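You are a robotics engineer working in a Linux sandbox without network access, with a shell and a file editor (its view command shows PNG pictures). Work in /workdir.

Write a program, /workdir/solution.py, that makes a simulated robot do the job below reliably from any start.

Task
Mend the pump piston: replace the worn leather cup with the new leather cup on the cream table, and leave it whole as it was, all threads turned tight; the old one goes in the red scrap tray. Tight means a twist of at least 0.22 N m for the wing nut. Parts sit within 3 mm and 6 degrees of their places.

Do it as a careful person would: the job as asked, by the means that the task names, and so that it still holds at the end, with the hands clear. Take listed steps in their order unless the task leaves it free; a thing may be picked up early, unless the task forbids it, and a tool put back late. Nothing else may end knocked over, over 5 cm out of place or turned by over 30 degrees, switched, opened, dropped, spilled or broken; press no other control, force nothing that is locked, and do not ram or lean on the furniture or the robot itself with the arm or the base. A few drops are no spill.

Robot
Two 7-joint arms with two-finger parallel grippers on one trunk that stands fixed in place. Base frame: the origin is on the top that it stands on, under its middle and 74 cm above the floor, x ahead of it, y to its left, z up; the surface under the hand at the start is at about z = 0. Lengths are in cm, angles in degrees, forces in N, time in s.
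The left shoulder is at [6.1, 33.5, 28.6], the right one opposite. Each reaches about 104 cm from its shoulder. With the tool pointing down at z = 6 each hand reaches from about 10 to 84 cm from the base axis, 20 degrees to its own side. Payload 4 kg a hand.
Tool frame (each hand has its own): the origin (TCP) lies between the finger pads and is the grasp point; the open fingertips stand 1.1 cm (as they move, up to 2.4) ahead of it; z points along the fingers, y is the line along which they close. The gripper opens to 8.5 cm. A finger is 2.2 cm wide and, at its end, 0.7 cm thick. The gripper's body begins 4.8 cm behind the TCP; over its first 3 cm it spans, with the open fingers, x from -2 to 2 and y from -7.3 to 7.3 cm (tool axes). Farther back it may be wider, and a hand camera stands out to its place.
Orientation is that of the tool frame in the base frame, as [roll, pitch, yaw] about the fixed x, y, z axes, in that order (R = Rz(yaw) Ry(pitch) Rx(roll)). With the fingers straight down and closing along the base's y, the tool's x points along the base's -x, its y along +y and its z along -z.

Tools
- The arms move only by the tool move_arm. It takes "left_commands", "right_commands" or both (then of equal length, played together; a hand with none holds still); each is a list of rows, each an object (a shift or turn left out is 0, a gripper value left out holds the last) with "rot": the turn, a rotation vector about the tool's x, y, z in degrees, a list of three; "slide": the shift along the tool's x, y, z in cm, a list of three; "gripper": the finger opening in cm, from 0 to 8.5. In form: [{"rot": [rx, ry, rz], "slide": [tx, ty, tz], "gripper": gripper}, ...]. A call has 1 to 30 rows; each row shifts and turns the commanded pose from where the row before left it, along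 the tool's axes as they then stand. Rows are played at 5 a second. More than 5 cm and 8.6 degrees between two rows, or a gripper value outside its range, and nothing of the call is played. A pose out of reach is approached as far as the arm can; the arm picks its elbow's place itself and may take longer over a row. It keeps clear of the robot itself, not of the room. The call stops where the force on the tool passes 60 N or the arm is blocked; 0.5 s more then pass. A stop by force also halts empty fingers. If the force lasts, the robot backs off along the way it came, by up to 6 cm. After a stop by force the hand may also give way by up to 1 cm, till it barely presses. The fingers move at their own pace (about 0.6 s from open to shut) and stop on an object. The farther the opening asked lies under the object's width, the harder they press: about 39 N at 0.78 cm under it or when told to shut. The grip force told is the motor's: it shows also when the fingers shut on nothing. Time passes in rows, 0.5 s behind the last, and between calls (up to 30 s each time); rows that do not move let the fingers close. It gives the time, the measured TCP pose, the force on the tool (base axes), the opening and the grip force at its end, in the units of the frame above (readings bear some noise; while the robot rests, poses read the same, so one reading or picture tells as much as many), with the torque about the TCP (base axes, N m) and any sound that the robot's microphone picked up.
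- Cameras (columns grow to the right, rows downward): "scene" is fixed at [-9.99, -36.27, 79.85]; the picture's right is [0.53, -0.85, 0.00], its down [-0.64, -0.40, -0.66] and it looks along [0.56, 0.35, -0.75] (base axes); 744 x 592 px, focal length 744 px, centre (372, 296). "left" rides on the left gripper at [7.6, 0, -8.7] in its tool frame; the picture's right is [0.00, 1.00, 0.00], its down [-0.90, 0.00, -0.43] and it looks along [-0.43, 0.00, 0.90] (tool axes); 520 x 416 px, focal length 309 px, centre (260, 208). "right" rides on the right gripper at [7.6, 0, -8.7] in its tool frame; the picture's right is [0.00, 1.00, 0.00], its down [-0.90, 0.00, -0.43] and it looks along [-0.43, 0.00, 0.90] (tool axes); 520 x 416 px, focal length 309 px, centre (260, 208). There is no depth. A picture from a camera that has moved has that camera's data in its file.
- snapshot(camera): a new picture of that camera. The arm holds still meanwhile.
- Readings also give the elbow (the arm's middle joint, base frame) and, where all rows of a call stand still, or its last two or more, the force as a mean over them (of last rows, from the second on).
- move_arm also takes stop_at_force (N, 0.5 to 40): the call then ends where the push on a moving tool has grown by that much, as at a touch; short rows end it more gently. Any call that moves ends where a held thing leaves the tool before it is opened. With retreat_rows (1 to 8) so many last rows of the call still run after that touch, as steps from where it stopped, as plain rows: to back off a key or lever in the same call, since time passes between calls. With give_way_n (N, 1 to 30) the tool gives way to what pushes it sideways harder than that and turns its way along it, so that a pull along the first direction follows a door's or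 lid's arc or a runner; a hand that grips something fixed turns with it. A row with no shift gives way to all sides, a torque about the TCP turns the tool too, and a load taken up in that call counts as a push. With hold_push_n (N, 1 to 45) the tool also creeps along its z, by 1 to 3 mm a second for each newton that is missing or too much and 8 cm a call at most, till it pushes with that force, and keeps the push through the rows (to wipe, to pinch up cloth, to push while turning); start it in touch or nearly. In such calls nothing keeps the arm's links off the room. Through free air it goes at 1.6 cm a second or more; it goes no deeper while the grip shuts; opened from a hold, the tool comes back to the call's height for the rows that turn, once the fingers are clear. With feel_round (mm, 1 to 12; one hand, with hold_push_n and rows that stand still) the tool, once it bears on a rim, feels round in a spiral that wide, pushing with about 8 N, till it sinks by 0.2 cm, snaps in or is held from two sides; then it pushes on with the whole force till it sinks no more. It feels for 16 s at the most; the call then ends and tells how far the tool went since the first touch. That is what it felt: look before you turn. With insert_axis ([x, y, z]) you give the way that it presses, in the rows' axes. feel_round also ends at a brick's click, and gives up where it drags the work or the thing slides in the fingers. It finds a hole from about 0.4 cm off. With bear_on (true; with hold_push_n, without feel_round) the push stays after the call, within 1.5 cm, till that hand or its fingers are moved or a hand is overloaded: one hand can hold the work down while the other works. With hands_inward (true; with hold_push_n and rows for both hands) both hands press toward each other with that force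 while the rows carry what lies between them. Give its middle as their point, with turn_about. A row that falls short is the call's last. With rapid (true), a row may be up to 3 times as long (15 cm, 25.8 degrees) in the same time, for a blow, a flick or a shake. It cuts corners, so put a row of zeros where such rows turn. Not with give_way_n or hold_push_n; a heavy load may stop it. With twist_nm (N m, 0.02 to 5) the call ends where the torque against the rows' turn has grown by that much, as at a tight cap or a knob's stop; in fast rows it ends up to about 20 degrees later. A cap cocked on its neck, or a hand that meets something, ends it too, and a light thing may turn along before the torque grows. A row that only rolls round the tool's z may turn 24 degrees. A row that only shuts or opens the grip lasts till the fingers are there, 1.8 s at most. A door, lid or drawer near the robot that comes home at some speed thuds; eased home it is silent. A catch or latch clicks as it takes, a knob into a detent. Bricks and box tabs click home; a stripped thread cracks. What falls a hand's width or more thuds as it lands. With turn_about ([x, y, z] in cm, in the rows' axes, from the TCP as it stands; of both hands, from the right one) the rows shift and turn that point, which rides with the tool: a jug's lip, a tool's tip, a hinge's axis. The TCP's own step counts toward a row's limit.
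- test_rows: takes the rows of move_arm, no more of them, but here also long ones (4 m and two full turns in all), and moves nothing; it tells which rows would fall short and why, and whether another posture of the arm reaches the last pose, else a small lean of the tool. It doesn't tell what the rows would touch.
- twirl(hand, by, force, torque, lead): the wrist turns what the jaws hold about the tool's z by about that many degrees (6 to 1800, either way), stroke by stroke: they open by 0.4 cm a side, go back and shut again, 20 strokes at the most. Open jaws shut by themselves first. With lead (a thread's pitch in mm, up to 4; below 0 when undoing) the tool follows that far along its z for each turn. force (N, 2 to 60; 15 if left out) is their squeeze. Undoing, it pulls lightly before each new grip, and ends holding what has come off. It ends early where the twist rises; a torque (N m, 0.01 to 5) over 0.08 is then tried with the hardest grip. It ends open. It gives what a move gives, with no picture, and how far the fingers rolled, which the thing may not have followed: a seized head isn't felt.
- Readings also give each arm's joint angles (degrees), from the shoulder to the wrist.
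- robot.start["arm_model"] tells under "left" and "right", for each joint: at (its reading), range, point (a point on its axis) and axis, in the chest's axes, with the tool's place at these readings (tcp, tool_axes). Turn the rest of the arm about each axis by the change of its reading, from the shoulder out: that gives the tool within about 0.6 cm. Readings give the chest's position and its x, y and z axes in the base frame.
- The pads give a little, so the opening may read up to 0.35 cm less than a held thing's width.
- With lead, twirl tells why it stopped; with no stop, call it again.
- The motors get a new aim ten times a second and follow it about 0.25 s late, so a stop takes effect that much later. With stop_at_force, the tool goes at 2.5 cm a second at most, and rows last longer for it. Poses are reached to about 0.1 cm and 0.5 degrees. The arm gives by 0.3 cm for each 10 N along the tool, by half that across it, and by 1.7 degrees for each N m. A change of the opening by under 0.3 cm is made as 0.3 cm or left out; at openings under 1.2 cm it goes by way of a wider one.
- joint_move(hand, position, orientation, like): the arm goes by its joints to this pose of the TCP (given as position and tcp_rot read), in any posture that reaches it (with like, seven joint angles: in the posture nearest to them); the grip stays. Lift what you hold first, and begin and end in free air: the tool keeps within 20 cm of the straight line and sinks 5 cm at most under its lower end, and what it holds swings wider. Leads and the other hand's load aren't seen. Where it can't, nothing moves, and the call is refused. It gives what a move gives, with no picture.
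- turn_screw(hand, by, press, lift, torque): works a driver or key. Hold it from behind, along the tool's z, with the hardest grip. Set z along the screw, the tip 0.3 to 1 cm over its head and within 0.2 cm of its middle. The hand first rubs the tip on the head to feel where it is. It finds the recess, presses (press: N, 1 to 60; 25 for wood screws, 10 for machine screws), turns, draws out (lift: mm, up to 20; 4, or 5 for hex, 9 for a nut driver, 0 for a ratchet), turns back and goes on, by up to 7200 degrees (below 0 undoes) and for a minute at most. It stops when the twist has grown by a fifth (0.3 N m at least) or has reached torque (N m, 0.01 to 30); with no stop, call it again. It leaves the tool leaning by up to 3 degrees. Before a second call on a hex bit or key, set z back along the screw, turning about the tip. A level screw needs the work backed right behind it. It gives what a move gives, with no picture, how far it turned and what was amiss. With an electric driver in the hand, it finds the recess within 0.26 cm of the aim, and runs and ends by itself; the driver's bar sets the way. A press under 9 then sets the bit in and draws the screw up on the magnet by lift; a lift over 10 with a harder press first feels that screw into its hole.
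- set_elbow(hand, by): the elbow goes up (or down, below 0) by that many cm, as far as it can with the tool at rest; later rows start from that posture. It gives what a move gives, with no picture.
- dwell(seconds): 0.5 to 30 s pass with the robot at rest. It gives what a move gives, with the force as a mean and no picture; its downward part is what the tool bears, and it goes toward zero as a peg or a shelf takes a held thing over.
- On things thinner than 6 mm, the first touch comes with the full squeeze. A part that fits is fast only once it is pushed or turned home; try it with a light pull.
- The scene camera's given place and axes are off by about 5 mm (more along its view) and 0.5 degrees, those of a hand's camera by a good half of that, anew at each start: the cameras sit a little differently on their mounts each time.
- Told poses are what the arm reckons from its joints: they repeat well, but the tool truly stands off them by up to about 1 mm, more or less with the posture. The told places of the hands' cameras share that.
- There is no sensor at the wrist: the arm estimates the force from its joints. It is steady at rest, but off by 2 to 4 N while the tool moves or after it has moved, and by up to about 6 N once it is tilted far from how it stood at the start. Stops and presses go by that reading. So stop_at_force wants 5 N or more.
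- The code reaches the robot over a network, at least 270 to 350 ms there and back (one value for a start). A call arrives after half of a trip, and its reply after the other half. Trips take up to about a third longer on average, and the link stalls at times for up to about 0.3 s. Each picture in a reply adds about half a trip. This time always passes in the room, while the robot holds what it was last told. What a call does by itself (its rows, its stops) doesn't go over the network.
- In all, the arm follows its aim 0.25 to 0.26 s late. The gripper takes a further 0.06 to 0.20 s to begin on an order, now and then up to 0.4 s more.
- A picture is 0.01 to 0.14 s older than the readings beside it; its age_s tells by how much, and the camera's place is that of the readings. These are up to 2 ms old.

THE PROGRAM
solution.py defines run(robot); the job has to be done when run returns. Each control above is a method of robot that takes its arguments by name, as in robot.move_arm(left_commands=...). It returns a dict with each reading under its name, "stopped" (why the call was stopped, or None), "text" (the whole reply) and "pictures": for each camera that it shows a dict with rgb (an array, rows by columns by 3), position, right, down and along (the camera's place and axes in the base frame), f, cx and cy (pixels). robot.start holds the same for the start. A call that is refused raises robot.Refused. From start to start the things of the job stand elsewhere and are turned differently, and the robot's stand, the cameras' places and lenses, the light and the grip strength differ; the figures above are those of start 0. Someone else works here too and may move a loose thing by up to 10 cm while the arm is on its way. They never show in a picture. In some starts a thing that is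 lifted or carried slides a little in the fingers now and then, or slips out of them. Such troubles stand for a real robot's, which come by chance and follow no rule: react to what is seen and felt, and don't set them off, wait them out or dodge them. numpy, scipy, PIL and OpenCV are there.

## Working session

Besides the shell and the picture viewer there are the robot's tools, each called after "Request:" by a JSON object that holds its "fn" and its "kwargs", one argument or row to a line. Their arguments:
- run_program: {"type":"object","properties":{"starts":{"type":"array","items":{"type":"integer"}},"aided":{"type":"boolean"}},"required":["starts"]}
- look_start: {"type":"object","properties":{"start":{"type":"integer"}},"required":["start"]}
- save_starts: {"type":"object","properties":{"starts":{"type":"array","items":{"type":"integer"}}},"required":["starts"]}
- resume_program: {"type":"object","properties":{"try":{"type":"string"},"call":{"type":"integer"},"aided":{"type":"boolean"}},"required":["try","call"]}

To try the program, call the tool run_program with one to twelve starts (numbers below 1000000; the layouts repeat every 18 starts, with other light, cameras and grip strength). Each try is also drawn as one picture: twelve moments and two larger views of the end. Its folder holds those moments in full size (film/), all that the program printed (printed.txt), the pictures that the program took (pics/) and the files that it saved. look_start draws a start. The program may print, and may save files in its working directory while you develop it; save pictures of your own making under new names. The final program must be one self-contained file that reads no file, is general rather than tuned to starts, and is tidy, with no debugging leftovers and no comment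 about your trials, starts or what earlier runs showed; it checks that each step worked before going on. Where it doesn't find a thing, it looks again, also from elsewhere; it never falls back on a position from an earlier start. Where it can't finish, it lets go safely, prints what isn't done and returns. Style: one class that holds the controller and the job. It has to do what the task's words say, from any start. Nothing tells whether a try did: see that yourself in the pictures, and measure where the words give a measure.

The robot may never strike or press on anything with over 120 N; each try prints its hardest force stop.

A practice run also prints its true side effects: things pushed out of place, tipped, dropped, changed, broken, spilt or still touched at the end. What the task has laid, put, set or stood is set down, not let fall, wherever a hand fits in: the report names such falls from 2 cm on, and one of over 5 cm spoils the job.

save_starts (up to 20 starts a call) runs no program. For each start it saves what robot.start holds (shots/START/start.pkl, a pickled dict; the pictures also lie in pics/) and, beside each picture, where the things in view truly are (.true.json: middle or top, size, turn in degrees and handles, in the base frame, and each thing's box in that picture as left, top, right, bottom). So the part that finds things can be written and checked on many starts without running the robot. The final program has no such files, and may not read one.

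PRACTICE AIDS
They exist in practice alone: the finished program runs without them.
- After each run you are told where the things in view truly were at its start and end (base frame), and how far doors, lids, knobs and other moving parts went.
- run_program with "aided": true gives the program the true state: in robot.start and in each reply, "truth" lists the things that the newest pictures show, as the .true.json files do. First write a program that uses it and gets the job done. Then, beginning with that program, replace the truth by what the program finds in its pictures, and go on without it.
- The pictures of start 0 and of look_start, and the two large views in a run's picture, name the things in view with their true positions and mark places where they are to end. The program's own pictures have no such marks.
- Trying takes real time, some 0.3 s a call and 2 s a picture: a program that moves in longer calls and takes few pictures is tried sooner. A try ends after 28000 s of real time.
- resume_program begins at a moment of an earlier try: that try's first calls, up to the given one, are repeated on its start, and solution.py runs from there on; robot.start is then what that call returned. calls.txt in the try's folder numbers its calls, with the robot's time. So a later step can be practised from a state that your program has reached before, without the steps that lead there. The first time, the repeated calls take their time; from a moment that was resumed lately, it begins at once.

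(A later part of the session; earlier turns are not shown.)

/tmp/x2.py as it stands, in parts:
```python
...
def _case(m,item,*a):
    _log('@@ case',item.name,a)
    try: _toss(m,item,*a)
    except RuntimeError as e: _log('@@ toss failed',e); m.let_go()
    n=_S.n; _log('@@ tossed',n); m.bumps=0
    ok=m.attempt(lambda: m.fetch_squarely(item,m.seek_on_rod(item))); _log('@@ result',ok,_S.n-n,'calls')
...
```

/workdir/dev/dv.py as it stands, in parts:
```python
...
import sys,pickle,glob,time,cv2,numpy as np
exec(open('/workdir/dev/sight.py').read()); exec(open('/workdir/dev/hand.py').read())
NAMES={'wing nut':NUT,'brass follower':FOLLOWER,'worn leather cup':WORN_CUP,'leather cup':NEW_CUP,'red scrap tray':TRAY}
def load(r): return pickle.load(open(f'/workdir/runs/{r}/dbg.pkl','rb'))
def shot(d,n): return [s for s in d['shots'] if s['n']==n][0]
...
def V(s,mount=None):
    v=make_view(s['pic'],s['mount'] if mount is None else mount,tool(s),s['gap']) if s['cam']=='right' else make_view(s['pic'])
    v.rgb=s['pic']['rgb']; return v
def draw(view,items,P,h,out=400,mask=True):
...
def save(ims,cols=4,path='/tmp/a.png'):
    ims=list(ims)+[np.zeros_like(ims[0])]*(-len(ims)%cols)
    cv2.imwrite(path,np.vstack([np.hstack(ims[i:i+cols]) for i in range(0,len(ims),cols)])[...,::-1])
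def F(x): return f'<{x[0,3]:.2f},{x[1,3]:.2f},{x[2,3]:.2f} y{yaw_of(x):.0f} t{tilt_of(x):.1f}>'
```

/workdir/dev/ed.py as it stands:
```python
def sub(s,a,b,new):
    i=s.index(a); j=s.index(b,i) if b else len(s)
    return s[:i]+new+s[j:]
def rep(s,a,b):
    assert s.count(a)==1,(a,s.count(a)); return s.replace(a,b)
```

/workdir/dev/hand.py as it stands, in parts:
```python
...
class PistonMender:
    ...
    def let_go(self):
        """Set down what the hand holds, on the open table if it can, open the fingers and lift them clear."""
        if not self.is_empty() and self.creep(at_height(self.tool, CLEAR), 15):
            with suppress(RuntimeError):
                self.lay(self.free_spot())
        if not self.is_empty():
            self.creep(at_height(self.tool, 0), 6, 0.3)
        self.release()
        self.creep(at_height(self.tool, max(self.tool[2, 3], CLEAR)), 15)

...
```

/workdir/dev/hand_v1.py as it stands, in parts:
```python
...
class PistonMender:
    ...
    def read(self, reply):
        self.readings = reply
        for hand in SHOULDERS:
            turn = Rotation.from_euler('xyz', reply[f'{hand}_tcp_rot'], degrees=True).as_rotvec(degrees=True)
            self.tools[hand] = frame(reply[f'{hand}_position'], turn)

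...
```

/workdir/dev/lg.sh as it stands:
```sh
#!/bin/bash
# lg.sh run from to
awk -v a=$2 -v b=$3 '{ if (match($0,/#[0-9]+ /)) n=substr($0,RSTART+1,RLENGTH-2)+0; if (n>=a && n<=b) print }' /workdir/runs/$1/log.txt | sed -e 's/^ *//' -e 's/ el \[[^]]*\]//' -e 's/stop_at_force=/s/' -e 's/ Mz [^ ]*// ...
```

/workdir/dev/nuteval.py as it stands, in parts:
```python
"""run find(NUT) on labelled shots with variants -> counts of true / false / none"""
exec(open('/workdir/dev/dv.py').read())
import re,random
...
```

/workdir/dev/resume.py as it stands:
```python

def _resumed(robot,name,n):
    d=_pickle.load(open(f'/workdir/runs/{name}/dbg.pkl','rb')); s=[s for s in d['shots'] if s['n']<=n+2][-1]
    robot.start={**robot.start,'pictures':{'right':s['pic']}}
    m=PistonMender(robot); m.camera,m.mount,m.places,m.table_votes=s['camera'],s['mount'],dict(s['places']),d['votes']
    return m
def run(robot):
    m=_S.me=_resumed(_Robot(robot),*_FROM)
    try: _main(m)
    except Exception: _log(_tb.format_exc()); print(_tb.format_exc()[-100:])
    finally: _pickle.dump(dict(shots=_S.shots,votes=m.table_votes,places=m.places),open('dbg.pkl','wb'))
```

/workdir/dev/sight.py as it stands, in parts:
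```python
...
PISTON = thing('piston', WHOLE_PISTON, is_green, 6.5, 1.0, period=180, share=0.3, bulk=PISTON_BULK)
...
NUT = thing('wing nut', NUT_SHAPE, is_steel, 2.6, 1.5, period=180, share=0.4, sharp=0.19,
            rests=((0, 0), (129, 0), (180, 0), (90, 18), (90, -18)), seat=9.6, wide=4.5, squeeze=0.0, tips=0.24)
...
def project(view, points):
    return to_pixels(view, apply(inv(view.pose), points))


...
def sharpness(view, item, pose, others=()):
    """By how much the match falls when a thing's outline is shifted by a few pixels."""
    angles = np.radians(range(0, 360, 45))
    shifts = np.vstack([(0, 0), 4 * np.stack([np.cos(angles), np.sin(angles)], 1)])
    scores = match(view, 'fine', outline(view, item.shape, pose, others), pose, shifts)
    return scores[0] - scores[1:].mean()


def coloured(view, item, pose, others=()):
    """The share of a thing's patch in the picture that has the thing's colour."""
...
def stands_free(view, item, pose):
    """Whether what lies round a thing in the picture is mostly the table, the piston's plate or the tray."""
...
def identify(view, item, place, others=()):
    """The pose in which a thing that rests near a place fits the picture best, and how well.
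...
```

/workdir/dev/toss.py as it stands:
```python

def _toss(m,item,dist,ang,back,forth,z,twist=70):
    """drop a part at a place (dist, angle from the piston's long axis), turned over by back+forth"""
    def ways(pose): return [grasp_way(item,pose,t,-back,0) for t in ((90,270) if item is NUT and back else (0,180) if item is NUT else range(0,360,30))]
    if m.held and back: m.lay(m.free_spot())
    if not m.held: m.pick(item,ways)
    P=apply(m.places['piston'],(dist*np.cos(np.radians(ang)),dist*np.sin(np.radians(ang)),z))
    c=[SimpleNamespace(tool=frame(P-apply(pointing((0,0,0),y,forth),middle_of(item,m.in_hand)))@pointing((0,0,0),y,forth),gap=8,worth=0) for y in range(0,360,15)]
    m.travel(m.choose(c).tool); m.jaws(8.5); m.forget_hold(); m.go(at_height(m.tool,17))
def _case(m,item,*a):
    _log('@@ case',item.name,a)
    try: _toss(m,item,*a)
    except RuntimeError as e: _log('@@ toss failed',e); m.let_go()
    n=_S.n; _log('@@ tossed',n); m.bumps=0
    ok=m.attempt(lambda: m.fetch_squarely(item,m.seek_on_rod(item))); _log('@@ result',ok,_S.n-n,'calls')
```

Request:
{"fn": "run_program", "kwargs": {
  "starts": [3011,3012,3013,3014,3015,3016,3017,3018,3019,3020,3021,3022],
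  "aided": true
}}

```text
start 3011: the program ran to its end; ended at 806 s after 371 calls; force stops 0; side effects: none; picture: runs/030_start3011/film.png
truly, at the start (base frame, cm): leather cup middle [28.5, 5.0, 5.0], turned -90.0 degrees; piston spacer middle [28.5, 5.0, 5.7], turned -90.0 degrees; leather cup middle [36.0, 17.5, 0.8], turned -65.0 degrees; brass follower middle [28.5, 5.0, 8.4], turned -90.0 degrees; wing nut middle [28.5, 5.0, 10.6], turned -90.0 degrees; worn leather cup middle [28.5, 5.0, 7.6], turned -90.0 degrees; pump scrap top [33.5, -22.0, 0.4], turned -90.0 degrees; leaflet middle [58.8, 15.1, 13.3], turned -78.0 degrees; red scrap tray middle [33.5, -22.0, 1.2], turned -90.0 degrees
truly, at the end (base frame, cm): leather cup middle [28.5, 5.0, 5.0], turned -90.0 degrees; piston spacer middle [28.5, 5.0, 5.7], turned -90.0 degrees; leather cup middle [28.5, 5.0, 7.6], turned -66.0 degrees; brass follower middle [28.5, 5.0, 8.4], turned -38.0 degrees; wing nut middle [28.5, 5.0, 10.6], turned -22.0 degrees; worn leather cup middle [33.7, -22.0, 1.2], turned -119.0 degrees; pump scrap top [33.5, -22.0, 0.4], turned -90.0 degrees; red scrap tray middle [33.5, -22.0, 1.2], turned -90.0 degrees
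Setback: the follower is not between the fingers.
Setback: the follower is not between the fingers.
The piston is mended and the worn cup lies in the tray.

start 3012: the program ran to its end; ended at 1040 s after 466 calls; force stops 0; side effects: none; picture: runs/030_start3012/film.png
truly, at the start (base frame, cm): leather cup middle [40.0, -6.5, 5.0], turned 0.0 degrees; piston spacer middle [40.0, -6.5, 5.7], turned 0.0 degrees; leather cup middle [38.8, 4.5, 0.8], turned 57.0 degrees; brass follower middle [40.0, -6.5, 8.4], turned 0.0 degrees; wing nut middle [40.0, -6.5, 10.6], turned 0.0 degrees; worn leather cup middle [40.0, -6.5, 7.6], turned 0.0 degrees; pump scrap top [67.0, -1.5, 0.4], turned 0.0 degrees; leaflet middle [41.4, 24.7, 13.3], turned 4.0 degrees; red scrap tray middle [67.0, -1.5, 1.2], turned 0.0 degrees
truly, at the end (base frame, cm): leather cup middle [40.0, -6.6, 5.0], turned -1.0 degrees; piston spacer middle [40.0, -6.6, 5.7], turned -1.0 degrees; leather cup middle [40.0, -6.5, 7.6], turned 35.0 degrees; brass follower middle [40.1, -6.5, 8.4], turned 7.0 degrees; wing nut middle [40.0, -6.5, 10.6], turned 138.0 degrees; worn leather cup middle [67.0, -1.3, 1.2], turned 28.0 degrees; pump scrap top [67.0, -1.5, 0.4], turned 0.0 degrees; red scrap tray middle [67.0, -1.5, 1.2], turned 0.0 degrees; leaflet middle [41.4, 24.7, 13.3], turned 4.0 degrees
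Setback: the wing nut is not between the fingers.
Setback: the wing nut is not between the fingers.
The piston is mended and the worn cup lies in the tray.

start 3013: the program ran to its end; ended at 754 s after 322 calls; force stops 0; side effects: none; picture: runs/030_start3013/film.png
truly, at the start (base frame, cm): leather cup middle [40.0, -6.5, 5.0], turned 0.0 degrees; piston spacer middle [40.0, -6.5, 5.7], turned 0.0 degrees; leather cup middle [37.7, 6.5, 0.8], turned 162.0 degrees; brass follower middle [40.0, -6.5, 8.4], turned 0.0 degrees; wing nut middle [40.0, -6.5, 10.6], turned 0.0 degrees; worn leather cup middle [40.0, -6.5, 7.6], turned 0.0 degrees; pump scrap top [67.0, -1.5, 0.4], turned 0.0 degrees; leaflet middle [40.4, 25.4, 13.3], turned -8.0 degrees; red scrap tray middle [67.0, -1.5, 1.2], turned 0.0 degrees
truly, at the end (base frame, cm): leather cup middle [40.0, -6.5, 5.0], turned 0.0 degrees; piston spacer middle [40.0, -6.5, 5.7], turned 0.0 degrees; leather cup middle [40.0, -6.5, 7.6], turned -175.0 degrees; brass follower middle [40.0, -6.5, 8.4], turned -8.0 degrees; wing nut middle [40.0, -6.5, 10.6], turned -45.0 degrees; worn leather cup middle [67.0, -1.1, 1.2], turned 14.0 degrees; pump scrap top [67.0, -1.5, 0.4], turned 0.0 degrees; red scrap tray middle [67.0, -1.5, 1.2], turned 0.0 degrees; leaflet middle [40.4, 25.4, 13.3], turned -8.0 degrees
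The piston is mended and the worn cup lies in the tray.

start 3014: the program ran to its end; ended at 750 s after 335 calls; force stops 0; side effects: none; picture: runs/030_start3014/film.png
truly, at the start (base frame, cm): leather cup middle [45.0, -1.5, 5.0], turned 0.0 degrees; piston spacer middle [45.0, -1.5, 5.7], turned 0.0 degrees; leather cup middle [45.0, -13.8, 0.8], turned 161.0 degrees; brass follower middle [45.0, -1.5, 8.4], turned 0.0 degrees; wing nut middle [45.0, -1.5, 10.6], turned 0.0 degrees; worn leather cup middle [45.0, -1.5, 7.6], turned 0.0 degrees; pump scrap top [72.0, 3.5, 0.4], turned 0.0 degrees; leaflet middle [44.0, 28.4, 13.3], turned -2.0 degrees; red scrap tray middle [72.0, 3.5, 1.2], turned 0.0 degrees
truly, at the end (base frame, cm): leather cup middle [45.0, -1.5, 5.0], turned 0.0 degrees; piston spacer middle [45.0, -1.5, 5.7], turned 0.0 degrees; leather cup middle [45.0, -1.5, 7.6], turned 155.0 degrees; brass follower middle [45.0, -1.5, 8.4], turned -6.0 degrees; wing nut middle [45.0, -1.5, 10.6], turned 129.0 degrees; worn leather cup middle [71.9, 3.5, 1.2], turned 14.0 degrees; pump scrap top [72.0, 3.5, 0.4], turned 0.0 degrees; red scrap tray middle [72.0, 3.5, 1.2], turned 0.0 degrees; leaflet middle [44.0, 28.4, 13.3], turned -2.0 degrees
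The piston is mended and the worn cup lies in the tray.

start 3015: the program ran to its end; ended at 706 s after 310 calls; force stops 0; side effects: none; picture: runs/030_start3015/film.png
truly, at the start (base frame, cm): leather cup middle [40.0, -6.5, 5.0], turned 0.0 degrees; piston spacer middle [40.0, -6.5, 5.7], turned 0.0 degrees; leather cup middle [32.7, 2.0, 0.8], turned 82.0 degrees; brass follower middle [40.0, -6.5, 8.4], turned 0.0 degrees; wing nut middle [40.0, -6.5, 10.6], turned 0.0 degrees; worn leather cup middle [40.0, -6.5, 7.6], turned 0.0 degrees; pump scrap top [67.0, -1.5, 0.4], turned 0.0 degrees; leaflet middle [46.2, 26.4, 13.3], turned 9.0 degrees; red scrap tray middle [67.0, -1.5, 1.2], turned 0.0 degrees
truly, at the end (base frame, cm): leather cup middle [40.0, -6.5, 5.0], turned -1.0 degrees; piston spacer middle [40.0, -6.5, 5.7], turned -1.0 degrees; leather cup middle [40.0, -6.5, 7.6], turned 25.0 degrees; brass follower middle [40.0, -6.5, 8.4], turned -9.0 degrees; wing nut middle [40.0, -6.5, 10.6], turned -74.0 degrees; worn leather cup middle [67.3, -1.2, 1.2], turned 26.0 degrees; pump scrap top [67.0, -1.5, 0.4], turned 0.0 degrees; red scrap tray middle [67.0, -1.5, 1.2], turned 0.0 degrees; leaflet middle [46.2, 26.4, 13.3], turned 9.0 degrees
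The piston is mended and the worn cup lies in the tray.

start 3016: the program ran to its end; ended at 756 s after 322 calls; force stops 0; side effects: none; picture: runs/030_start3016/film.png
truly, at the start (base frame, cm): leather cup middle [28.5, 5.0, 5.0], turned -90.0 degrees; piston spacer middle [28.5, 5.0, 5.7], turned -90.0 degrees; leather cup middle [24.9, 23.0, 0.8], turned -142.0 degrees; brass follower middle [28.5, 5.0, 8.4], turned -90.0 degrees; wing nut middle [28.5, 5.0, 10.6], turned -90.0 degrees; worn leather cup middle [28.5, 5.0, 7.6], turned -90.0 degrees; pump scrap top [33.5, -22.0, 0.4], turned -90.0 degrees; leaflet middle [58.8, 12.8, 13.3], turned -99.0 degrees; red scrap tray middle [33.5, -22.0, 1.2], turned -90.0 degrees
truly, at the end (base frame, cm): leather cup middle [28.5, 5.0, 5.0], turned -90.0 degrees; piston spacer middle [28.5, 5.0, 5.7], turned -90.0 degrees; leather cup middle [28.5, 5.0, 7.6], turned -159.0 degrees; brass follower middle [28.5, 5.0, 8.4], turned -90.0 degrees; wing nut middle [28.5, 5.0, 10.6], turned -16.0 degrees; worn leather cup middle [34.0, -22.4, 1.2], turned -120.0 degrees; pump scrap top [33.5, -22.0, 0.4], turned -90.0 degrees; red scrap tray middle [33.5, -22.0, 1.2], turned -90.0 degrees
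The piston is mended and the worn cup lies in the tray.

start 3017: the program ran to its end; ended at 840 s after 397 calls; force stops 0; side effects: none; picture: runs/030_start3017/film.png
truly, at the start (base frame, cm): leather cup middle [30.8, -18.7, 5.0], turned -45.0 degrees; piston spacer middle [30.8, -18.7, 5.7], turned -45.0 degrees; leather cup middle [40.1, -12.5, 0.8], turned 165.0 degrees; brass follower middle [30.8, -18.7, 8.4], turned -45.0 degrees; wing nut middle [30.8, -18.7, 10.6], turned -45.0 degrees; worn leather cup middle [30.8, -18.7, 7.6], turned -45.0 degrees; pump scrap top [53.4, -34.3, 0.4], turned -45.0 degrees; leaflet middle [51.9, 10.9, 13.3], turned -55.0 degrees; red scrap tray middle [53.4, -34.3, 1.2], turned -45.0 degrees
truly, at the end (base frame, cm): leather cup middle [30.8, -18.7, 5.0], turned -45.0 degrees; piston spacer middle [30.8, -18.7, 5.7], turned -45.0 degrees; leather cup middle [30.8, -18.7, 7.6], turned 166.0 degrees; brass follower middle [30.8, -18.8, 8.4], turned -43.0 degrees; wing nut middle [30.8, -18.7, 10.6], turned -61.0 degrees; worn leather cup middle [53.2, -34.1, 1.2], turned -60.0 degrees; pump scrap top [53.4, -34.3, 0.4], turned -45.0 degrees; red scrap tray middle [53.4, -34.3, 1.2], turned -45.0 degrees
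Setback: the follower is not between the fingers.
The piston is mended and the worn cup lies in the tray.

start 3018: the program ran to its end; ended at 821 s after 396 calls; force stops 0; side effects: none; picture: runs/030_start3018/film.png
truly, at the start (base frame, cm): leather cup middle [27.2, -22.3, 5.0], turned -45.0 degrees; piston spacer middle [27.2, -22.3, 5.7], turned -45.0 degrees; leather cup middle [12.8, 4.9, 0.8], turned -99.0 degrees; brass follower middle [27.2, -22.3, 8.4], turned -45.0 degrees; wing nut middle [27.2, -22.3, 10.6], turned -45.0 degrees; worn leather cup middle [27.2, -22.3, 7.6], turned -45.0 degrees; pump scrap top [49.9, -37.8, 0.4], turned -45.0 degrees; leaflet middle [51.6, -9.5, 13.3], turned -36.0 degrees; red scrap tray middle [49.9, -37.8, 1.2], turned -45.0 degrees
truly, at the end (base frame, cm): leather cup middle [27.2, -22.3, 5.0], turned -47.0 degrees; piston spacer middle [27.2, -22.3, 5.7], turned -47.0 degrees; leather cup middle [27.2, -22.3, 7.6], turned -135.0 degrees; brass follower middle [27.2, -22.3, 8.4], turned -48.0 degrees; wing nut middle [27.2, -22.3, 10.6], turned -85.0 degrees; worn leather cup middle [49.8, -37.5, 1.2], turned -62.0 degrees; pump scrap top [49.9, -37.8, 0.4], turned -45.0 degrees; red scrap tray middle [49.9, -37.8, 1.2], turned -45.0 degrees; leaflet middle [51.6, -9.5, 13.3], turned -36.0 degrees
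The piston is mended and the worn cup lies in the tray.

start 3019: the program ran to its end; ended at 745 s after 326 calls; force stops 0; side effects: none; picture: runs/030_start3019/film.png
truly, at the start (base frame, cm): leather cup middle [28.5, 5.0, 5.0], turned -90.0 degrees; piston spacer middle [28.5, 5.0, 5.7], turned -90.0 degrees; leather cup middle [32.2, 18.9, 0.8], turned -154.0 degrees; brass follower middle [28.5, 5.0, 8.4], turned -90.0 degrees; wing nut middle [28.5, 5.0, 10.6], turned -90.0 degrees; worn leather cup middle [28.5, 5.0, 7.6], turned -90.0 degrees; pump scrap top [33.5, -22.0, 0.4], turned -90.0 degrees; leaflet middle [56.2, 14.2, 13.3], turned -75.0 degrees; red scrap tray middle [33.5, -22.0, 1.2], turned -90.0 degrees
truly, at the end (base frame, cm): leather cup middle [28.5, 5.0, 5.0], turned -90.0 degrees; piston spacer middle [28.5, 5.0, 5.7], turned -90.0 degrees; leather cup middle [28.5, 5.0, 7.6], turned -154.0 degrees; brass follower middle [28.5, 5.0, 8.4], turned -147.0 degrees; wing nut middle [28.5, 5.0, 10.6], turned -7.0 degrees; worn leather cup middle [33.5, -22.2, 1.2], turned -119.0 degrees; pump scrap top [33.5, -22.0, 0.4], turned -90.0 degrees; red scrap tray middle [33.5, -22.0, 1.2], turned -90.0 degrees
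Setback: the follower is not between the fingers.
The piston is mended and the worn cup lies in the tray.

start 3020: the program ran to its end; ended at 751 s after 343 calls; force stops 0; side effects: none; picture: runs/030_start3020/film.png
truly, at the start (base frame, cm): leather cup middle [45.0, -1.5, 5.0], turned 0.0 degrees; piston spacer middle [45.0, -1.5, 5.7], turned 0.0 degrees; leather cup middle [34.0, -2.1, 0.8], turned 7.0 degrees; brass follower middle [45.0, -1.5, 8.4], turned 0.0 degrees; wing nut middle [45.0, -1.5, 10.6], turned 0.0 degrees; worn leather cup middle [45.0, -1.5, 7.6], turned 0.0 degrees; pump scrap top [72.0, 3.5, 0.4], turned 0.0 degrees; leaflet middle [38.8, 33.6, 13.3], turned -13.0 degrees
truly, at the end (base frame, cm): leather cup middle [45.0, -1.5, 5.0], turned -2.0 degrees; piston spacer middle [45.0, -1.5, 5.7], turned -2.0 degrees; leather cup middle [45.0, -1.5, 7.6], turned 19.0 degrees; brass follower middle [45.0, -1.5, 8.4], turned -6.0 degrees; wing nut middle [45.0, -1.5, 10.6], turned 113.0 degrees; worn leather cup middle [72.3, 3.4, 1.2], turned 10.0 degrees; pump scrap top [72.0, 3.5, 0.4], turned 0.0 degrees; red scrap tray middle [72.0, 3.5, 1.2], turned 0.0 degrees
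The piston is mended and the worn cup lies in the tray.

start 3021: the program ran to its end; ended at 763 s after 350 calls; force stops 0; side effects: none; picture: runs/030_start3021/film.png
truly, at the start (base frame, cm): leather cup middle [45.0, -1.5, 5.0], turned 0.0 degrees; piston spacer middle [45.0, -1.5, 5.7], turned 0.0 degrees; leather cup middle [31.1, -5.0, 0.8], turned 59.0 degrees; brass follower middle [45.0, -1.5, 8.4], turned 0.0 degrees; wing nut middle [45.0, -1.5, 10.6], turned 0.0 degrees; worn leather cup middle [45.0, -1.5, 7.6], turned 0.0 degrees; pump scrap top [72.0, 3.5, 0.4], turned 0.0 degrees; leaflet middle [56.0, 28.8, 13.3], turned 1.0 degrees
truly, at the end (base frame, cm): leather cup middle [45.0, -1.5, 5.0], turned -1.0 degrees; piston spacer middle [45.0, -1.5, 5.7], turned -1.0 degrees; leather cup middle [45.0, -1.5, 7.6], turned 54.0 degrees; brass follower middle [45.0, -1.5, 8.4], turned -6.0 degrees; wing nut middle [45.0, -1.5, 10.6], turned 140.0 degrees; worn leather cup middle [71.9, 3.2, 1.2], turned 13.0 degrees; pump scrap top [72.0, 3.5, 0.4], turned 0.0 degrees; red scrap tray middle [72.0, 3.5, 1.2], turned 0.0 degrees; leaflet middle [56.0, 28.8, 13.3], turned 1.0 degrees
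The piston is mended and the worn cup lies in the tray.

start 3022: the program ran to its end; ended at 740 s after 314 calls; force stops 0; side effects: none; picture: runs/030_start3022/film.png
truly, at the start (base frame, cm): leather cup middle [40.0, -1.5, 5.0], turned 0.0 degrees; piston spacer middle [40.0, -1.5, 5.7], turned 0.0 degrees; leather cup middle [24.2, -4.5, 0.8], turned 126.0 degrees; brass follower middle [40.0, -1.5, 8.4], turned 0.0 degrees; wing nut middle [40.0, -1.5, 10.6], turned 0.0 degrees; worn leather cup middle [40.0, -1.5, 7.6], turned 0.0 degrees; pump scrap top [67.0, 3.5, 0.4], turned 0.0 degrees; leaflet middle [35.0, 32.4, 13.3], turned -9.0 degrees; red scrap tray middle [67.0, 3.5, 1.2], turned 0.0 degrees
truly, at the end (base frame, cm): leather cup middle [40.0, -1.5, 5.0], turned 0.0 degrees; piston spacer middle [40.0, -1.5, 5.7], turned 0.0 degrees; leather cup middle [40.0, -1.5, 7.6], turned 111.0 degrees; brass follower middle [40.0, -1.5, 8.4], turned -2.0 degrees; wing nut middle [40.0, -1.5, 10.6], turned -41.0 degrees; worn leather cup middle [67.0, 3.1, 1.2], turned 29.0 degrees; pump scrap top [67.0, 3.5, 0.4], turned 0.0 degrees; red scrap tray middle [67.0, 3.5, 1.2], turned 0.0 degrees
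The piston is mended and the worn cup lies in the tray.
```

```bash
cd /workdir && python dev/rep.py 030 | grep -v -e '^  rod' -e '^  grip' | sed -e 's/right hand out of reach, approached as far as the arm can/OOR/' | cut -c1-170; for r in runs/030_*; do echo -n "$(grep -c set_elbow $r/log.txt)/$(grep -o 'el \[[^]]*\]' $r/log.txt | awk -F, '{print $2}' | sort -n | head -1) "; done
```

```text
== 030_start3011
  pulls 0.0 0.0 0.0 0.0 0.0 0.01 0.0 0.01 0.01 0.0 0.18 0.0  tight |idle-0.10 0.56 -0.08  feel 3
    #220 ['stopped in row 4 (right hand): the held thing left the tool; the commanded pose is now the measured one']
    #221 !! the follower is not between the fingers
    #241 ['stopped in row 4 (right hand): the held thing left the tool; the commanded pose is now the measured one']
    #242 !! the follower is not between the fingers
== 030_start3012
  pulls 0.0 0.0 0.0 0.0 0.0 0.0 0.01 0.0 0.0 0.0 0.01 0.15 0.01  tight |idle0.08 0.3 0.52 0.32 0.38 0.61 0.79 0.01  feel 2
    #122 ['heard: thud', 'stopped in row 4 (right hand): the held thing left the tool; the commanded pose is now the measured one']
    #122 !! the wing nut is not between the fingers
    #131 > other_views 0
    #134 > other_views 1
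    #176 ['OOR: row 6 (row 6: joint 4 at its end (1 is at the shoul']
    #263 ['OOR: row 2 (row 2: joint 6 at its end (1 is at the shoul']
    #264 ['OOR: row 1 (row 1: joint 6 at its end (1 is at the shoul']
    #280 ['stopped in row 3 (right hand): the held thing left the tool; the commanded pose is now the measured one']
    #281 !! the wing nut is not between the fingers
== 030_start3013
  pulls 0.0 0.0 0.0 0.0 0.0 0.0 0.0 0.0 0.0 0.0 0.16 0.0  tight |idle0.05 0.35 0.47 0.43 0.42 0.26 0.35 0.77 -0.1  feel 4
== 030_start3014
  pulls 0.0 0.0 0.0 0.0 -0.01 0.0 0.01 0.0 0.0 0.01 0.01 0.15 0.0  tight |idle0.04 0.48 0.54 1.05 -0.06  feel 4
    #193 ['OOR: row 5 (row 5: joint 4 at its end (1 is at the shoul']
== 030_start3015
  pulls 0.0 0.0 0.01 0.0 0.0 0.0 0.0 0.0 0.0 0.0 0.19 0.0  tight |idle-0.08 0.2 0.32 0.45 0.26 0.21 0.19 0.23 0.28 0.21 0.09 |idle-0.08 0.61 -0.15  feel 3
    #164 ['OOR: row 5 (row 5: joint 4 at its end (1 is at the shoul']
== 030_start3016
  pulls 0.01 0.0 0.0 0.0 0.0 0.0 0.01 0.0 0.0 0.0 0.28 0.01  tight |idle0.01 0.14 0.18 0.33 0.47 0.58 0.39 0.7 -0.18  feel 2
== 030_start3017
  pulls 0.01 0.0 0.0 0.01 0.01 0.01 0.01 0.01 0.0 0.0 0.17 0.01  tight |idle0.09 0.14 0.16 0.35 0.61 0.69 1.22 0.09  feel 4
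    #141 ['heard: thud', 'stopped in row 3 (right hand): the held thing left the tool; the commanded pose is now the measured one']
    #142 !! the follower is not between the fingers
== 030_start3018
  pulls 0.0 0.0 0.0 0.0 0.0 0.0 0.0 0.01 0.0 0.0 0.13 0.01  tight |idle-0.08 0.09 0.16 0.13 0.44 0.71 -0.16  feel 3
== 030_start3019
  pulls 0.01 0.0 0.0 0.01 0.0 0.0 0.0 0.0 0.0 0.01 0.14 0.0  tight |idle0.03 0.48 0.21 0.42 0.44 0.62 0.73 -0.01  feel 5
    #140 [15.0, 68.5]', 'heard: thud', 'stopped in row 5 (right hand): the held thing left the tool; the commanded pose is now the measured
    #141 !! the follower is not between the fingers
== 030_start3020
  pulls 0.0 0.0 0.0 0.0 0.0 0.0 0.0 0.0 0.0 0.0 0.0 0.26 0.0  tight |idle0.04 0.26 0.25 0.1 0.32 0.49 0.38 0.9 0.04  feel 2
    #197 ['OOR: row 4 (row 4: joint 4 at its end (1 is at the shoul']
== 030_start3021
  pulls 0.0 0.0 0.01 0.0 0.0 0.0 0.0 0.0 0.0 0.0 0.0 0.21 0.0  tight |idle0.02 0.15 0.36 0.31 0.31 0.52 0.32 0.37 0.4 0.52 0.54 0.49 0.44 0.49 0.58 0.55 0.82 0.04  feel 4
    #193 ['OOR: row 5 (row 5: joint 4 at its end (1 is at the shoul']
== 030_start3022
  pulls 0.0 0.0 0.0 0.0 0.0 0.0 0.0 0.0 0.01 0.0 0.11 0.0  tight |idle0.08 0.46 0.41 0.54 0.61 0.59 0.72 0.08  feel 3
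    #158 ['OOR: row 5 (row 5: joint 4 at its end (1 is at the shoul']
0/ -45.1 0/ -42 0/ -47 0/ -32 0/ -38 0/ -45.1 0/ -48 0/ -40 0/ -45.1 0/ -32 0/ -33 0/ -36 
```

```bash
cd /workdir && cat dev/moved.py; for r in 024 026 030; do python dev/moved.py $r; done | cut -c1-150 | head -60
```

```text
import sys,glob,re,numpy as np
for r in sorted(sum([glob.glob(f'/workdir/runs/{a}_start*') for a in sys.argv[1:]],[])):
    last={}; touched=set(); n=0
    for l in open(r+'/log.txt'):
        t=l.strip(); m=re.match(r'#(\d+)',t)
        if m: n=int(m[1])
        if t.startswith('> grip'): touched.add({'new':'leather cup','wing':'wing nut','follower':'brass follower','worn':'worn leather cup'}[t.split()[2]]); held=list(touched)[-1]
        if t.startswith('> set_down'): pending=True
        m=re.match(r'T ([a-z ]*) (\[.*\]) y (\S+) t (\S+)',t)
        if m:
            p=np.array(eval(m[2])); k=m[1]
            if k in last and p[2]<1.5 and last[k][2]<1.5 and np.linalg.norm(p-last[k])>1 : print(r.split('/')[-1],n,k,last[k],p)
            last[k]=p
024_start60 176 leather cup [38.8  4.5  0.8] [45.3  2.2  0.8]
024_start79 222 brass follower [26.8 -0.1  1.2] [25.5 -9.1  1.2]
026_start1001 263 wing nut [30.2 -2.9  1.1] [35.6 -1.2  1.1]
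026_start1003 166 leather cup [32.2 18.9  0.8] [40.6 14.4  0.8]
026_start1007 191 leather cup [ 16.4 -14.8   0.8] [ 38.  -12.9   0.8]
026_start1011 245 wing nut [ 46.1 -16.9   1.1] [39.3 -9.9  1.1]
030_start3011 278 wing nut [40.  -5.   1.1] [ 44.2 -12.4   1.1]
030_start3012 291 wing nut [ 46.  -20.9   1.1] [ 45.8 -18.8   0.9]
030_start3022 221 wing nut [ 46.1 -15.    1.1] [ 38.  -13.    1.1]
```

```bash
cd /workdir && cat > /tmp/e4.py <<'EOF'
exec(open('/workdir/dev/ed.py').read())
s=open('/workdir/dev/hand.py').read()
s=rep(s,"with suppress(RuntimeError):","with suppress(RuntimeError, self.robot.Refused):")
open('/workdir/dev/hand.py','w').write(s)
EOF
python /tmp/e4.py; cat dev/cases.py; cat dev/resume.py dev/toss.py > /tmp/x2.py && cat >> /tmp/x2.py <<'EOF'
_FROM=('016_start2',156)
def _main(m):
    m.let_go()
    for a in ((6.0,180,0,0,6),(4.6,270,0,40,8),(4.3,200,0,0,12),(7,225,20,50,8),(5,90,0,30,10),(6.5,300,30,60,6),(3,250,0,0,14),(12,240,40,60,10)):
        _case(m,NUT,*a)
EOF
dev/build.sh debug /tmp/x2.py
```

```text
"""compact report of toss cases"""
import sys,re,glob
for r in glob.glob(f'/workdir/runs/{sys.argv[1]}_start*'):
    on=False; n=0; last=None; name=''
    for l in open(r+'/log.txt'):
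        t=l.strip(); m=re.match(r'#(\d+)',t)
        if m: n=int(m[1])
        if t.startswith('@@ case'): name=t.split()[2]; on=False; last=None
        if t.startswith('@@ tossed'): on=True; continue
        if t.startswith('@@'): print(t); continue
        if t.startswith(('Traceback','  File')) or 'Error' in t: print(t)
        if not on: continue
        if t.startswith('= choose'): ch=t[9:]
        if t.startswith('T ') and {'new':'T leather','wing':'T wing','follower':'T brass','worn':'T worn'}[name] in t:
            T=re.sub(r'T [a-z ]*','',t,count=1)
        if t.startswith('> grip'): print(f'  #{n} T',T,'| est',t[t.index('<'):],'|',ch)
        if t.startswith(('!!','> other_views')): print(f'  #{n}',t[:70])
        if 'passed' in t or 'blocked' in t or '60 N' in t: print('  ',t[:60],t[t.rindex('['):][:90])
1294 solution.py
```

Request:
{"fn": "resume_program", "kwargs": {
  "try": "016_start2",
  "call": 156,
  "aided": true
}}

```text
start 2: the program ran to its end; ended at 5748 s after 4314 calls; force stops 0; side effects: none; picture: runs/031_start2/film.png
truly, at the start (base frame, cm): leather cup middle [40.0, -6.5, 5.0], turned 0.0 degrees; piston spacer middle [40.0, -6.5, 5.7], turned 0.0 degrees; leather cup middle [47.1, 1.5, 0.8], turned 131.0 degrees; brass follower middle [40.0, -6.5, 8.4], turned 0.0 degrees; wing nut middle [40.0, -6.5, 10.6], turned 0.0 degrees; worn leather cup middle [40.0, -6.5, 7.6], turned 0.0 degrees; pump scrap top [67.0, -1.5, 0.4], turned 0.0 degrees; leaflet middle [51.5, 21.4, 13.3], turned -10.0 degrees
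truly, at the end (base frame, cm): leather cup middle [40.0, -6.5, 5.0], turned 0.0 degrees; piston spacer middle [40.0, -6.5, 5.7], turned 0.0 degrees; brass follower middle [28.0, 5.0, 1.2], turned -16.0 degrees; wing nut middle [52.2, -16.8, 1.6], turned -174.0 degrees; worn leather cup middle [45.6, -22.5, 0.8], turned -104.0 degrees; pump scrap top [67.0, -1.5, 0.4], turned 0.0 degrees
Setback: the wing nut has moved.
Setback: the wing nut cannot be found.
Setback: the fingers cannot get round the wing nut.
Setback: the elbow has no room.
Setback: the elbow has no room.
Setback: the wing nut cannot be found.
Setback: the wing nut cannot be found.
Setback: the wing nut cannot be found.
Setback: the fingers cannot get round the wing nut.
Setback: the fingers cannot get round the wing nut.
```

```bash
cd /workdir && python dev/cases.py 031 | awk '/other_views/{c++; next} {if(c) print "   other_views x" c; c=0; print}' | cut -c1-170
```

```text
@@ case wing nut (6.0, 180, 0, 0, 6)
  #106 !! the wing nut has moved
  #142 T [46.9, -6.1, 1.5] y 7.0 t 28 | est <46.87,-6.02,1.48 y108 t129.0> | way<45.76,-6.39,2.13 y-147 t180.0> g6.9 w-1.2 s0
  #165 T [52.4, -17.8, 1.1] y -93.0 t 0 | est <52.37,-17.82,0.00 y88 t0.0> | way<52.37,-17.82,2.64 y-92 t180.0> g4.5 w-0.0 s0
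@@ result True 147 calls
@@ case wing nut (4.6, 270, 0, 40, 8)
@@ toss failed something is in the way of the hand
  #200 T [52.4, -17.8, 3.5] y -93.0 t 1 | est <52.13,-16.96,0.00 y29 t0.0> | way<52.13,-16.96,2.64 y-151 t180.0> g4.5 w-0.0 s0
@@ result True 13 calls
@@ case wing nut (4.3, 200, 0, 0, 12)
  #222 T [44.9, -9.3, 1.9] y -164.0 t 0 | est <44.95,-9.25,1.00 y16 t0.0> | way<44.95,-9.25,3.64 y-179 t180.0> g4.5 w-1.2 s0
  #244 T [52.1, -17.0, 1.1] y -158.0 t 0 | est <52.12,-16.95,0.00 y23 t0.0> | way<52.12,-16.95,2.64 y-157 t180.0> g4.5 w-0.0 s0
@@ result True 38 calls
@@ case wing nut (7, 225, 20, 50, 8)
  #312 T [43.7, -0.7, 1.1] y 165.0 t 0 | est <43.67,-0.72,0.00 y165 t0.0> | way<43.67,-0.72,2.64 y-90 t180.0> g6.9 w-2.5 s0
  #335 T [52.0, -16.9, 1.1] y 134.0 t 0 | est <52.00,-16.84,0.00 y134 t0.0> | way<52.00,-16.84,2.64 y134 t180.0> g4.5 w-0.0 s0
@@ result True 41 calls
@@ case wing nut (5, 90, 0, 30, 10)
  #432 !! the wing nut cannot be found
  #463 T [37.6, -12.1, 0.9] y -10.0 t 133 | est <37.71,-11.28,1.48 y170 t129.0> | way<37.52,-12.43,2.13 y-115 t180.0> g6.9 w-1.2 s0
  #487 T [52.6, -17.0, 1.0] y 126.0 t 90 | est <51.71,-17.49,1.04 y37 t90.0> | way<53.11,-16.44,2.31 y-143 t169.0> g6.8 w3.5 s68
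  #521 T [52.7, -17.6, 1.1] y -144.0 t 0 | est <52.76,-17.51,0.00 y36 t0.0> | way<52.76,-17.51,2.64 y171 t180.0> g5.8 w-2.5 s0
   other_views x1
  #648 T [52.1, -16.9, 1.1] y -146.0 t 0 | est <52.12,-16.93,0.00 y34 t0.0> | way<52.12,-16.93,2.64 y109 t180.0> g6.9 w-2.5 s0
  #671 T [52.1, -16.9, 1.1] y -86.0 t 0 | est <52.10,-16.92,0.00 y94 t0.0> | way<52.10,-16.92,2.64 y-86 t180.0> g4.5 w-0.0 s0
@@ result True 319 calls
@@ case wing nut (6.5, 300, 30, 60, 6)
  #742 T [36.7, 2.1, 1.0] y -149.0 t 90 | est <37.29,1.27,1.04 y-58 t90.0> | way<36.37,2.76,2.31 y-58 t169.0> g6.8 w3.5 s68
  #774 T [52.5, -17.6, 1.1] y -115.0 t 0 | est <52.52,-17.52,0.00 y64 t0.0> | way<52.52,-17.52,2.64 y-116 t180.0> g4.5 w-0.0 s0
@@ result True 52 calls
@@ case wing nut (3, 250, 0, 0, 14)
  #806 T [44.1, 9.3, 1.1] y 62.0 t 0 | est <44.02,9.28,0.00 y61 t0.0> | way<44.02,9.28,2.64 y-119 t180.0> g4.5 w-0.0 s0
@@ result True 26 calls
@@ case wing nut (12, 240, 40, 60, 10)
  #893 !! the fingers cannot get round the wing nut
  #908 T [48.3, 3.7, 1.7] y -83.0 t 174 | est <48.00,3.37,2.03 y-81 t180.0> | way<48.00,3.37,2.30 y-126 t180.0> g5.8 w-2.5 s0
   other_views x2
  #1084 !! the elbow has no room
   other_views x3
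  #1284 !! the elbow has no room
   other_views x4
  #1738 !! the wing nut cannot be found
   other_views x1
  #1891 T [52.3, -17.1, 1.6] y -172.0 t 174 | est <65.88,-3.69,1.88 y-20 t129.0> | way<66.28,-2.60,2.53 y-110 t180.0> g6.9 w-0.0 s0
  #1946 T [52.3, -17.1, 1.6] y -172.0 t 174 | est <48.56,-26.85,2.03 y-20 t180.0> | way<48.78,-26.27,2.33 y-110 t138.0> g6.9 w3.5 s110
   other_views x3
  #2622 !! the wing nut cannot be found
  #2685 T [52.2, -16.9, 1.6] y -171.0 t 175 | est <46.15,-28.94,2.03 y-29 t180.0> | way<46.46,-28.39,2.33 y-119 t138.0> g6.9 w3.5 s110
   other_views x1
  #2899 T [52.2, -16.9, 1.6] y -171.0 t 175 | est <47.11,-23.06,2.03 y-13 t180.0> | way<47.26,-22.46,2.33 y-103 t138.0> g6.9 w3.5 s110
  #3002 T [52.2, -16.8, 1.6] y -174.0 t 175 | est <49.33,-23.52,1.48 y15 t129.0> | way<49.03,-22.39,2.13 y-75 t180.0> g6.9 w-0.0 s0
   other_views x1
  #3136 T [52.2, -16.8, 1.6] y -174.0 t 175 | est <48.14,-23.51,2.03 y-20 t180.0> | way<48.36,-22.92,2.33 y-110 t138.0> g6.9 w3.5 s110
  #3387 !! the wing nut cannot be found
  #3787 !! the fingers cannot get round the wing nut
  #4312 !! the fingers cannot get round the wing nut
@@ result False 3456 calls
```

```bash
cd /workdir && dev/lg.sh 031_start2 908 1000 130 | grep -E '^(#[0-9]+ snap|= identify|T wing|> (lay|set_down|other|pick)|= choose|= fit)' | head -50; grep -n -E '^ *#(9[2-9][0-9]) snap' runs/031_start2/log.txt | tr '\n' ' '
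```

```text
= identify wing nut (48.00,3.37,0.00) -> (<47.88,3.14,2.03 y-79 t180.0>,0.33)
= identify wing nut (48.00,5.00,0.00) -> (<47.88,3.14,2.03 y-79 t180.0>,0.33)
= identify wing nut (46.50,13.00,0.00) -> (<45.49,12.43,1.04 y-106 t90.0>,0.20)
> lay [52.0,-17.0,0.0]
= choose way<52.07,-17.06,2.41 y144 t179.7> g6.2 w5.3 s0
T wing nut [52.2,-17.3,5.7] y -178.0 t 180
= fit (<52.00,-17.06,6.47 y-177 t178.5>,0.46) in tool <-0.06,0.21,-0.02 y-40 t1.8>
> set_down <52.00,-17.00,2.03 y-171 t180.0>
T wing nut [52.3,-17.1,1.6] y -172.0 t 174
= identify wing nut (51.98,-17.02,0.00) -> (<51.96,-16.91,2.03 y-170 t180.0>,0.44)
= identify wing nut (52.50,-16.50,0.00) -> (<51.96,-16.91,2.03 y-170 t180.0>,0.44)
= identify wing nut (59.00,-1.00,0.00) -> (<60.29,-1.17,2.03 y-93 t180.0>,0.21)
= identify wing nut (45.50,-9.50,1.00) -> (<46.15,-8.53,2.48 y42 t129.0>,0.22)
= identify wing nut (61.50,-8.00,0.00) -> (<61.89,-7.91,1.04 y-89 t90.0>,0.25)
= identify wing nut (42.50,-3.50,1.00) -> (<44.11,-5.01,2.04 y178 t90.0>,0.19)
> pick wing nut fn
= choose way<51.85,-16.30,2.33 y-80 t138.0> g6.9 w3.5 s110
= identify wing nut (51.96,-16.91,0.00) -> (<52.36,-18.08,2.03 y-174 t180.0>,0.37)
= identify wing nut (37.00,-12.50,0.00) -> (<36.44,-10.90,0.00 y-0 t0.0>,0.00)
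= identify wing nut (36.50,-53.50,0.00) -> (<34.97,-60.42,1.04 y-113 t90.0>,0.33)
= identify wing nut (31.00,-24.00,0.00) -> (<29.83,-23.31,1.04 y150 t90.0>,0.33)
= choose way<31.35,-24.17,2.31 y150 t169.0> g6.8 w3.5 s68
= identify wing nut (31.14,-24.05,0.00) -> (<31.16,-22.30,0.00 y25 t0.0>,0.16)
= identify wing nut (40.50,-4.50,1.00) -> (<41.13,-2.89,1.00 y12 t0.0>,0.00)
= identify wing nut (7.50,-29.00,0.00) -> (<8.47,-28.26,1.04 y-119 t90.0>,0.32)
= identify wing nut (5.50,1.00,0.00) -> (<5.71,2.58,1.04 y-161 t90.0>,0.29)
= identify wing nut (3.00,3.00,0.00) -> (<3.53,3.79,0.00 y139 t0.0>,0.23)
= identify wing nut (51.00,-17.00,0.00) -> (<51.33,-18.26,1.04 y-76 t90.0>,0.32)
#944 snap scene
> other_views 0
= identify wing nut (43.50,-4.50,1.00) -> (<44.79,-4.27,1.00 y104 t0.0>,0.08)
= identify wing nut (79.50,-32.50,0.00) -> (<79.34,-33.15,1.04 y63 t90.0>,0.29)
= identify wing nut (67.50,0.00,0.40) -> (<69.50,0.61,1.88 y103 t129.0>,0.44)
= identify wing nut (24.50,-25.00,0.00) -> (<23.76,-24.15,1.04 y108 t90.0>,0.36)
= identify wing nut (36.50,-24.00,0.00) -> (<34.61,-24.76,1.04 y73 t90.0>,0.28)
= choose way<68.37,0.35,2.53 y-167 t180.0> g6.9 w-0.0 s0
= identify wing nut (68.37,0.35,0.40) -> (<67.73,1.25,1.44 y61 t90.0>,0.28)
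= identify wing nut (36.50,-8.50,1.00) -> (<38.52,-10.43,2.04 y-77 t90.0>,0.21)
= identify wing nut (45.50,13.50,0.00) -> (<45.35,12.22,1.04 y-92 t90.0>,0.28)
= choose way<45.39,13.23,2.39 y-92 t160.0> g6.8 w-2.0 s0
= identify wing nut (45.41,13.72,0.00) -> (<44.10,13.61,0.00 y162 t0.0>,0.28)
= identify wing nut (26.00,35.00,0.00) -> (<26.53,33.46,1.04 y-130 t90.0>,0.29)
= identify wing nut (26.00,23.00,0.00) -> (<25.94,21.60,0.00 y123 t0.0>,0.19)
= identify wing nut (37.00,45.00,0.00) -> (<37.19,42.71,1.04 y-119 t90.0>,0.32)
= identify wing nut (36.00,37.50,0.00) -> (<37.21,39.20,1.04 y22 t90.0>,0.31)
= choose way<37.67,43.60,2.39 y-119 t160.0> g6.8 w-2.0 s0
= identify wing nut (37.91,44.03,0.00) -> (<38.86,43.87,0.00 y172 t0.0>,0.20)
= identify wing nut (10.00,35.50,0.00) -> (<8.79,36.73,0.00 y143 t0.0>,0.25)
= identify wing nut (-0.50,37.00,0.00) -> (<-1.10,36.27,0.00 y176 t0.0>,0.28)
= identify wing nut (44.00,15.00,0.00) -> (<43.09,16.01,0.00 y-1 t0.0>,0.27)
2122:  #921 snap right 2143:  #930 snap right 2165:  #943 snap right 2176:  #944 snap scene 2189:  #947 snap right 2199:  #950 snap right 2252:  #992 snap right 2261:  #994 snap right 2271:  #997 snap right 
```

```bash
cd /workdir && cat > /tmp/t15.py <<'EOF'
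exec(open('/workdir/dev/dv.py').read())
d=load('031_start2'); ims=[]
ns=[s['n'] for s in d['shots'] if 350<s['n']<432 or 521<s['n']<560 or 880<s['n']<944]
for n in ns:
    s=shot(d,n)
    if s['held']: continue
    v=V(s); T=s['truth']['wing nut']; o=[(PISTON.bulk,s['places']['piston'])]; c=np.array(T['centre'])
    u=project(v,c)
    if not(0<u[0]<520 and 0<u[1]<416): continue
    pose,sc=identify(v,NUT,np.array((*c[:2],0)),o)
    print(n,T['centre'],T['tilt'],F(pose),'sc %.2f col %.2f sharp %.2f'%(sc,coloured(v,NUT,pose,o),sharpness(v,NUT,pose,o)),stands_free(v,NUT,pose),'d%.0f'%norm(c-v.pose[:3,3]))
    im=draw(v,[(NUT.shape,pose)],c,5,200); cv2.putText(im,str(n),(2,12),0,.4,(255,0,0),1); ims.append(im)
save(ims[:24],6)
EOF
python /tmp/t15.py
```

```text
361 [37.6, -12.1, 0.9] 133 <37.68,-11.24,1.48 y172 t129.0> sc 0.30 col 0.68 sharp 0.21 True d26
365 [37.6, -12.1, 0.9] 133 <37.66,-11.26,1.48 y169 t129.0> sc 0.41 col 0.74 sharp 0.34 True d42
368 [37.6, -12.1, 0.9] 133 <37.62,-11.27,1.48 y171 t129.0> sc 0.42 col 0.70 sharp 0.37 True d41
372 [37.6, -12.1, 0.9] 133 <37.68,-11.26,1.48 y171 t129.0> sc 0.43 col 0.70 sharp 0.30 True d26
375 [37.6, -12.1, 0.9] 133 <35.58,-12.18,1.48 y-36 t129.0> sc 0.22 col 0.54 sharp 0.10 True d17
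378 [37.6, -12.1, 0.9] 133 <37.67,-11.23,1.48 y171 t129.0> sc 0.41 col 0.76 sharp 0.29 True d26
381 [37.6, -12.1, 0.9] 133 <37.53,-12.09,0.00 y162 t0.0> sc 0.27 col 0.60 sharp 0.17 True d17
384 [37.6, -12.1, 0.9] 133 <37.70,-11.27,1.48 y170 t129.0> sc 0.41 col 0.70 sharp 0.28 True d26
387 [37.6, -12.1, 0.9] 133 <37.52,-12.08,0.00 y162 t0.0> sc 0.26 col 0.56 sharp 0.17 True d17
390 [37.6, -12.1, 0.9] 133 <37.67,-11.25,1.48 y170 t129.0> sc 0.45 col 0.70 sharp 0.31 True d26
393 [37.6, -12.1, 0.9] 133 <37.58,-12.07,0.00 y163 t0.0> sc 0.24 col 0.53 sharp 0.17 True d17
396 [37.6, -12.1, 0.9] 133 <37.71,-11.25,1.48 y170 t129.0> sc 0.44 col 0.68 sharp 0.31 True d26
399 [37.6, -12.1, 0.9] 133 <37.66,-12.73,1.48 y-19 t129.0> sc 0.26 col 0.70 sharp 0.11 True d17
402 [37.6, -12.1, 0.9] 133 <37.69,-11.27,1.48 y170 t129.0> sc 0.43 col 0.75 sharp 0.31 True d26
405 [37.6, -12.1, 0.9] 133 <37.57,-12.05,0.00 y163 t0.0> sc 0.24 col 0.58 sharp 0.17 True d17
408 [37.6, -12.1, 0.9] 133 <37.69,-11.28,1.48 y171 t129.0> sc 0.39 col 0.69 sharp 0.27 True d26
411 [37.6, -12.1, 0.9] 133 <35.75,-12.56,1.48 y-29 t129.0> sc 0.24 col 0.45 sharp 0.10 True d17
414 [37.6, -12.1, 0.9] 133 <37.68,-11.23,1.48 y171 t129.0> sc 0.42 col 0.73 sharp 0.29 True d26
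417 [37.6, -12.1, 0.9] 133 <35.90,-12.11,1.48 y-32 t129.0> sc 0.24 col 0.71 sharp 0.09 True d17
420 [37.6, -12.1, 0.9] 133 <37.70,-11.24,1.48 y171 t129.0> sc 0.42 col 0.72 sharp 0.30 True d26
423 [37.6, -12.1, 0.9] 133 <36.00,-12.18,1.48 y-26 t129.0> sc 0.23 col 0.63 sharp 0.06 True d17
426 [37.6, -12.1, 0.9] 133 <37.68,-11.26,1.48 y171 t129.0> sc 0.43 col 0.69 sharp 0.29 True d26
429 [37.6, -12.1, 0.9] 133 <37.60,-12.08,0.00 y163 t0.0> sc 0.23 col 0.56 sharp 0.17 True d17
531 [52.1, -16.9, 1.1] 0 <52.10,-16.92,0.00 y34 t0.0> sc 0.47 col 0.89 sharp 0.30 True d21
540 [52.1, -16.9, 1.1] 0 <52.12,-16.87,0.00 y34 t0.0> sc 0.58 col 0.99 sharp 0.45 True d27
555 [52.1, -16.9, 1.1] 0 <52.07,-16.82,0.00 y33 t0.0> sc 0.38 col 0.80 sharp 0.25 True d30
881 [48.2, 3.8, 1.7] 174 <47.83,3.93,2.03 y-80 t180.0> sc 0.46 col 0.59 sharp 0.31 True d23
887 [48.2, 3.8, 1.7] 174 <47.93,3.62,2.03 y-81 t180.0> sc 0.55 col 0.71 sharp 0.36 True d25
890 [48.2, 3.8, 1.7] 174 <47.78,3.70,2.03 y-80 t180.0> sc 0.42 col 0.58 sharp 0.30 True d16
901 [48.3, 3.7, 1.7] 174 <48.07,3.45,2.03 y-81 t180.0> sc 0.53 col 0.74 sharp 0.33 True d25
904 [48.3, 3.7, 1.7] 174 <48.00,3.37,2.03 y-81 t180.0> sc 0.51 col 0.72 sharp 0.35 True d17
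908 [48.3, 3.7, 1.7] 174 <47.88,3.14,2.03 y-79 t180.0> sc 0.33 col 0.58 sharp 0.15 False d12
921 [52.3, -17.1, 1.6] 174 <51.96,-16.91,2.03 y-170 t180.0> sc 0.44 col 0.60 sharp 0.32 True d20
930 [52.3, -17.1, 1.6] 174 <52.36,-18.06,2.03 y-173 t180.0> sc 0.37 col 0.27 sharp 0.24 True d30
```

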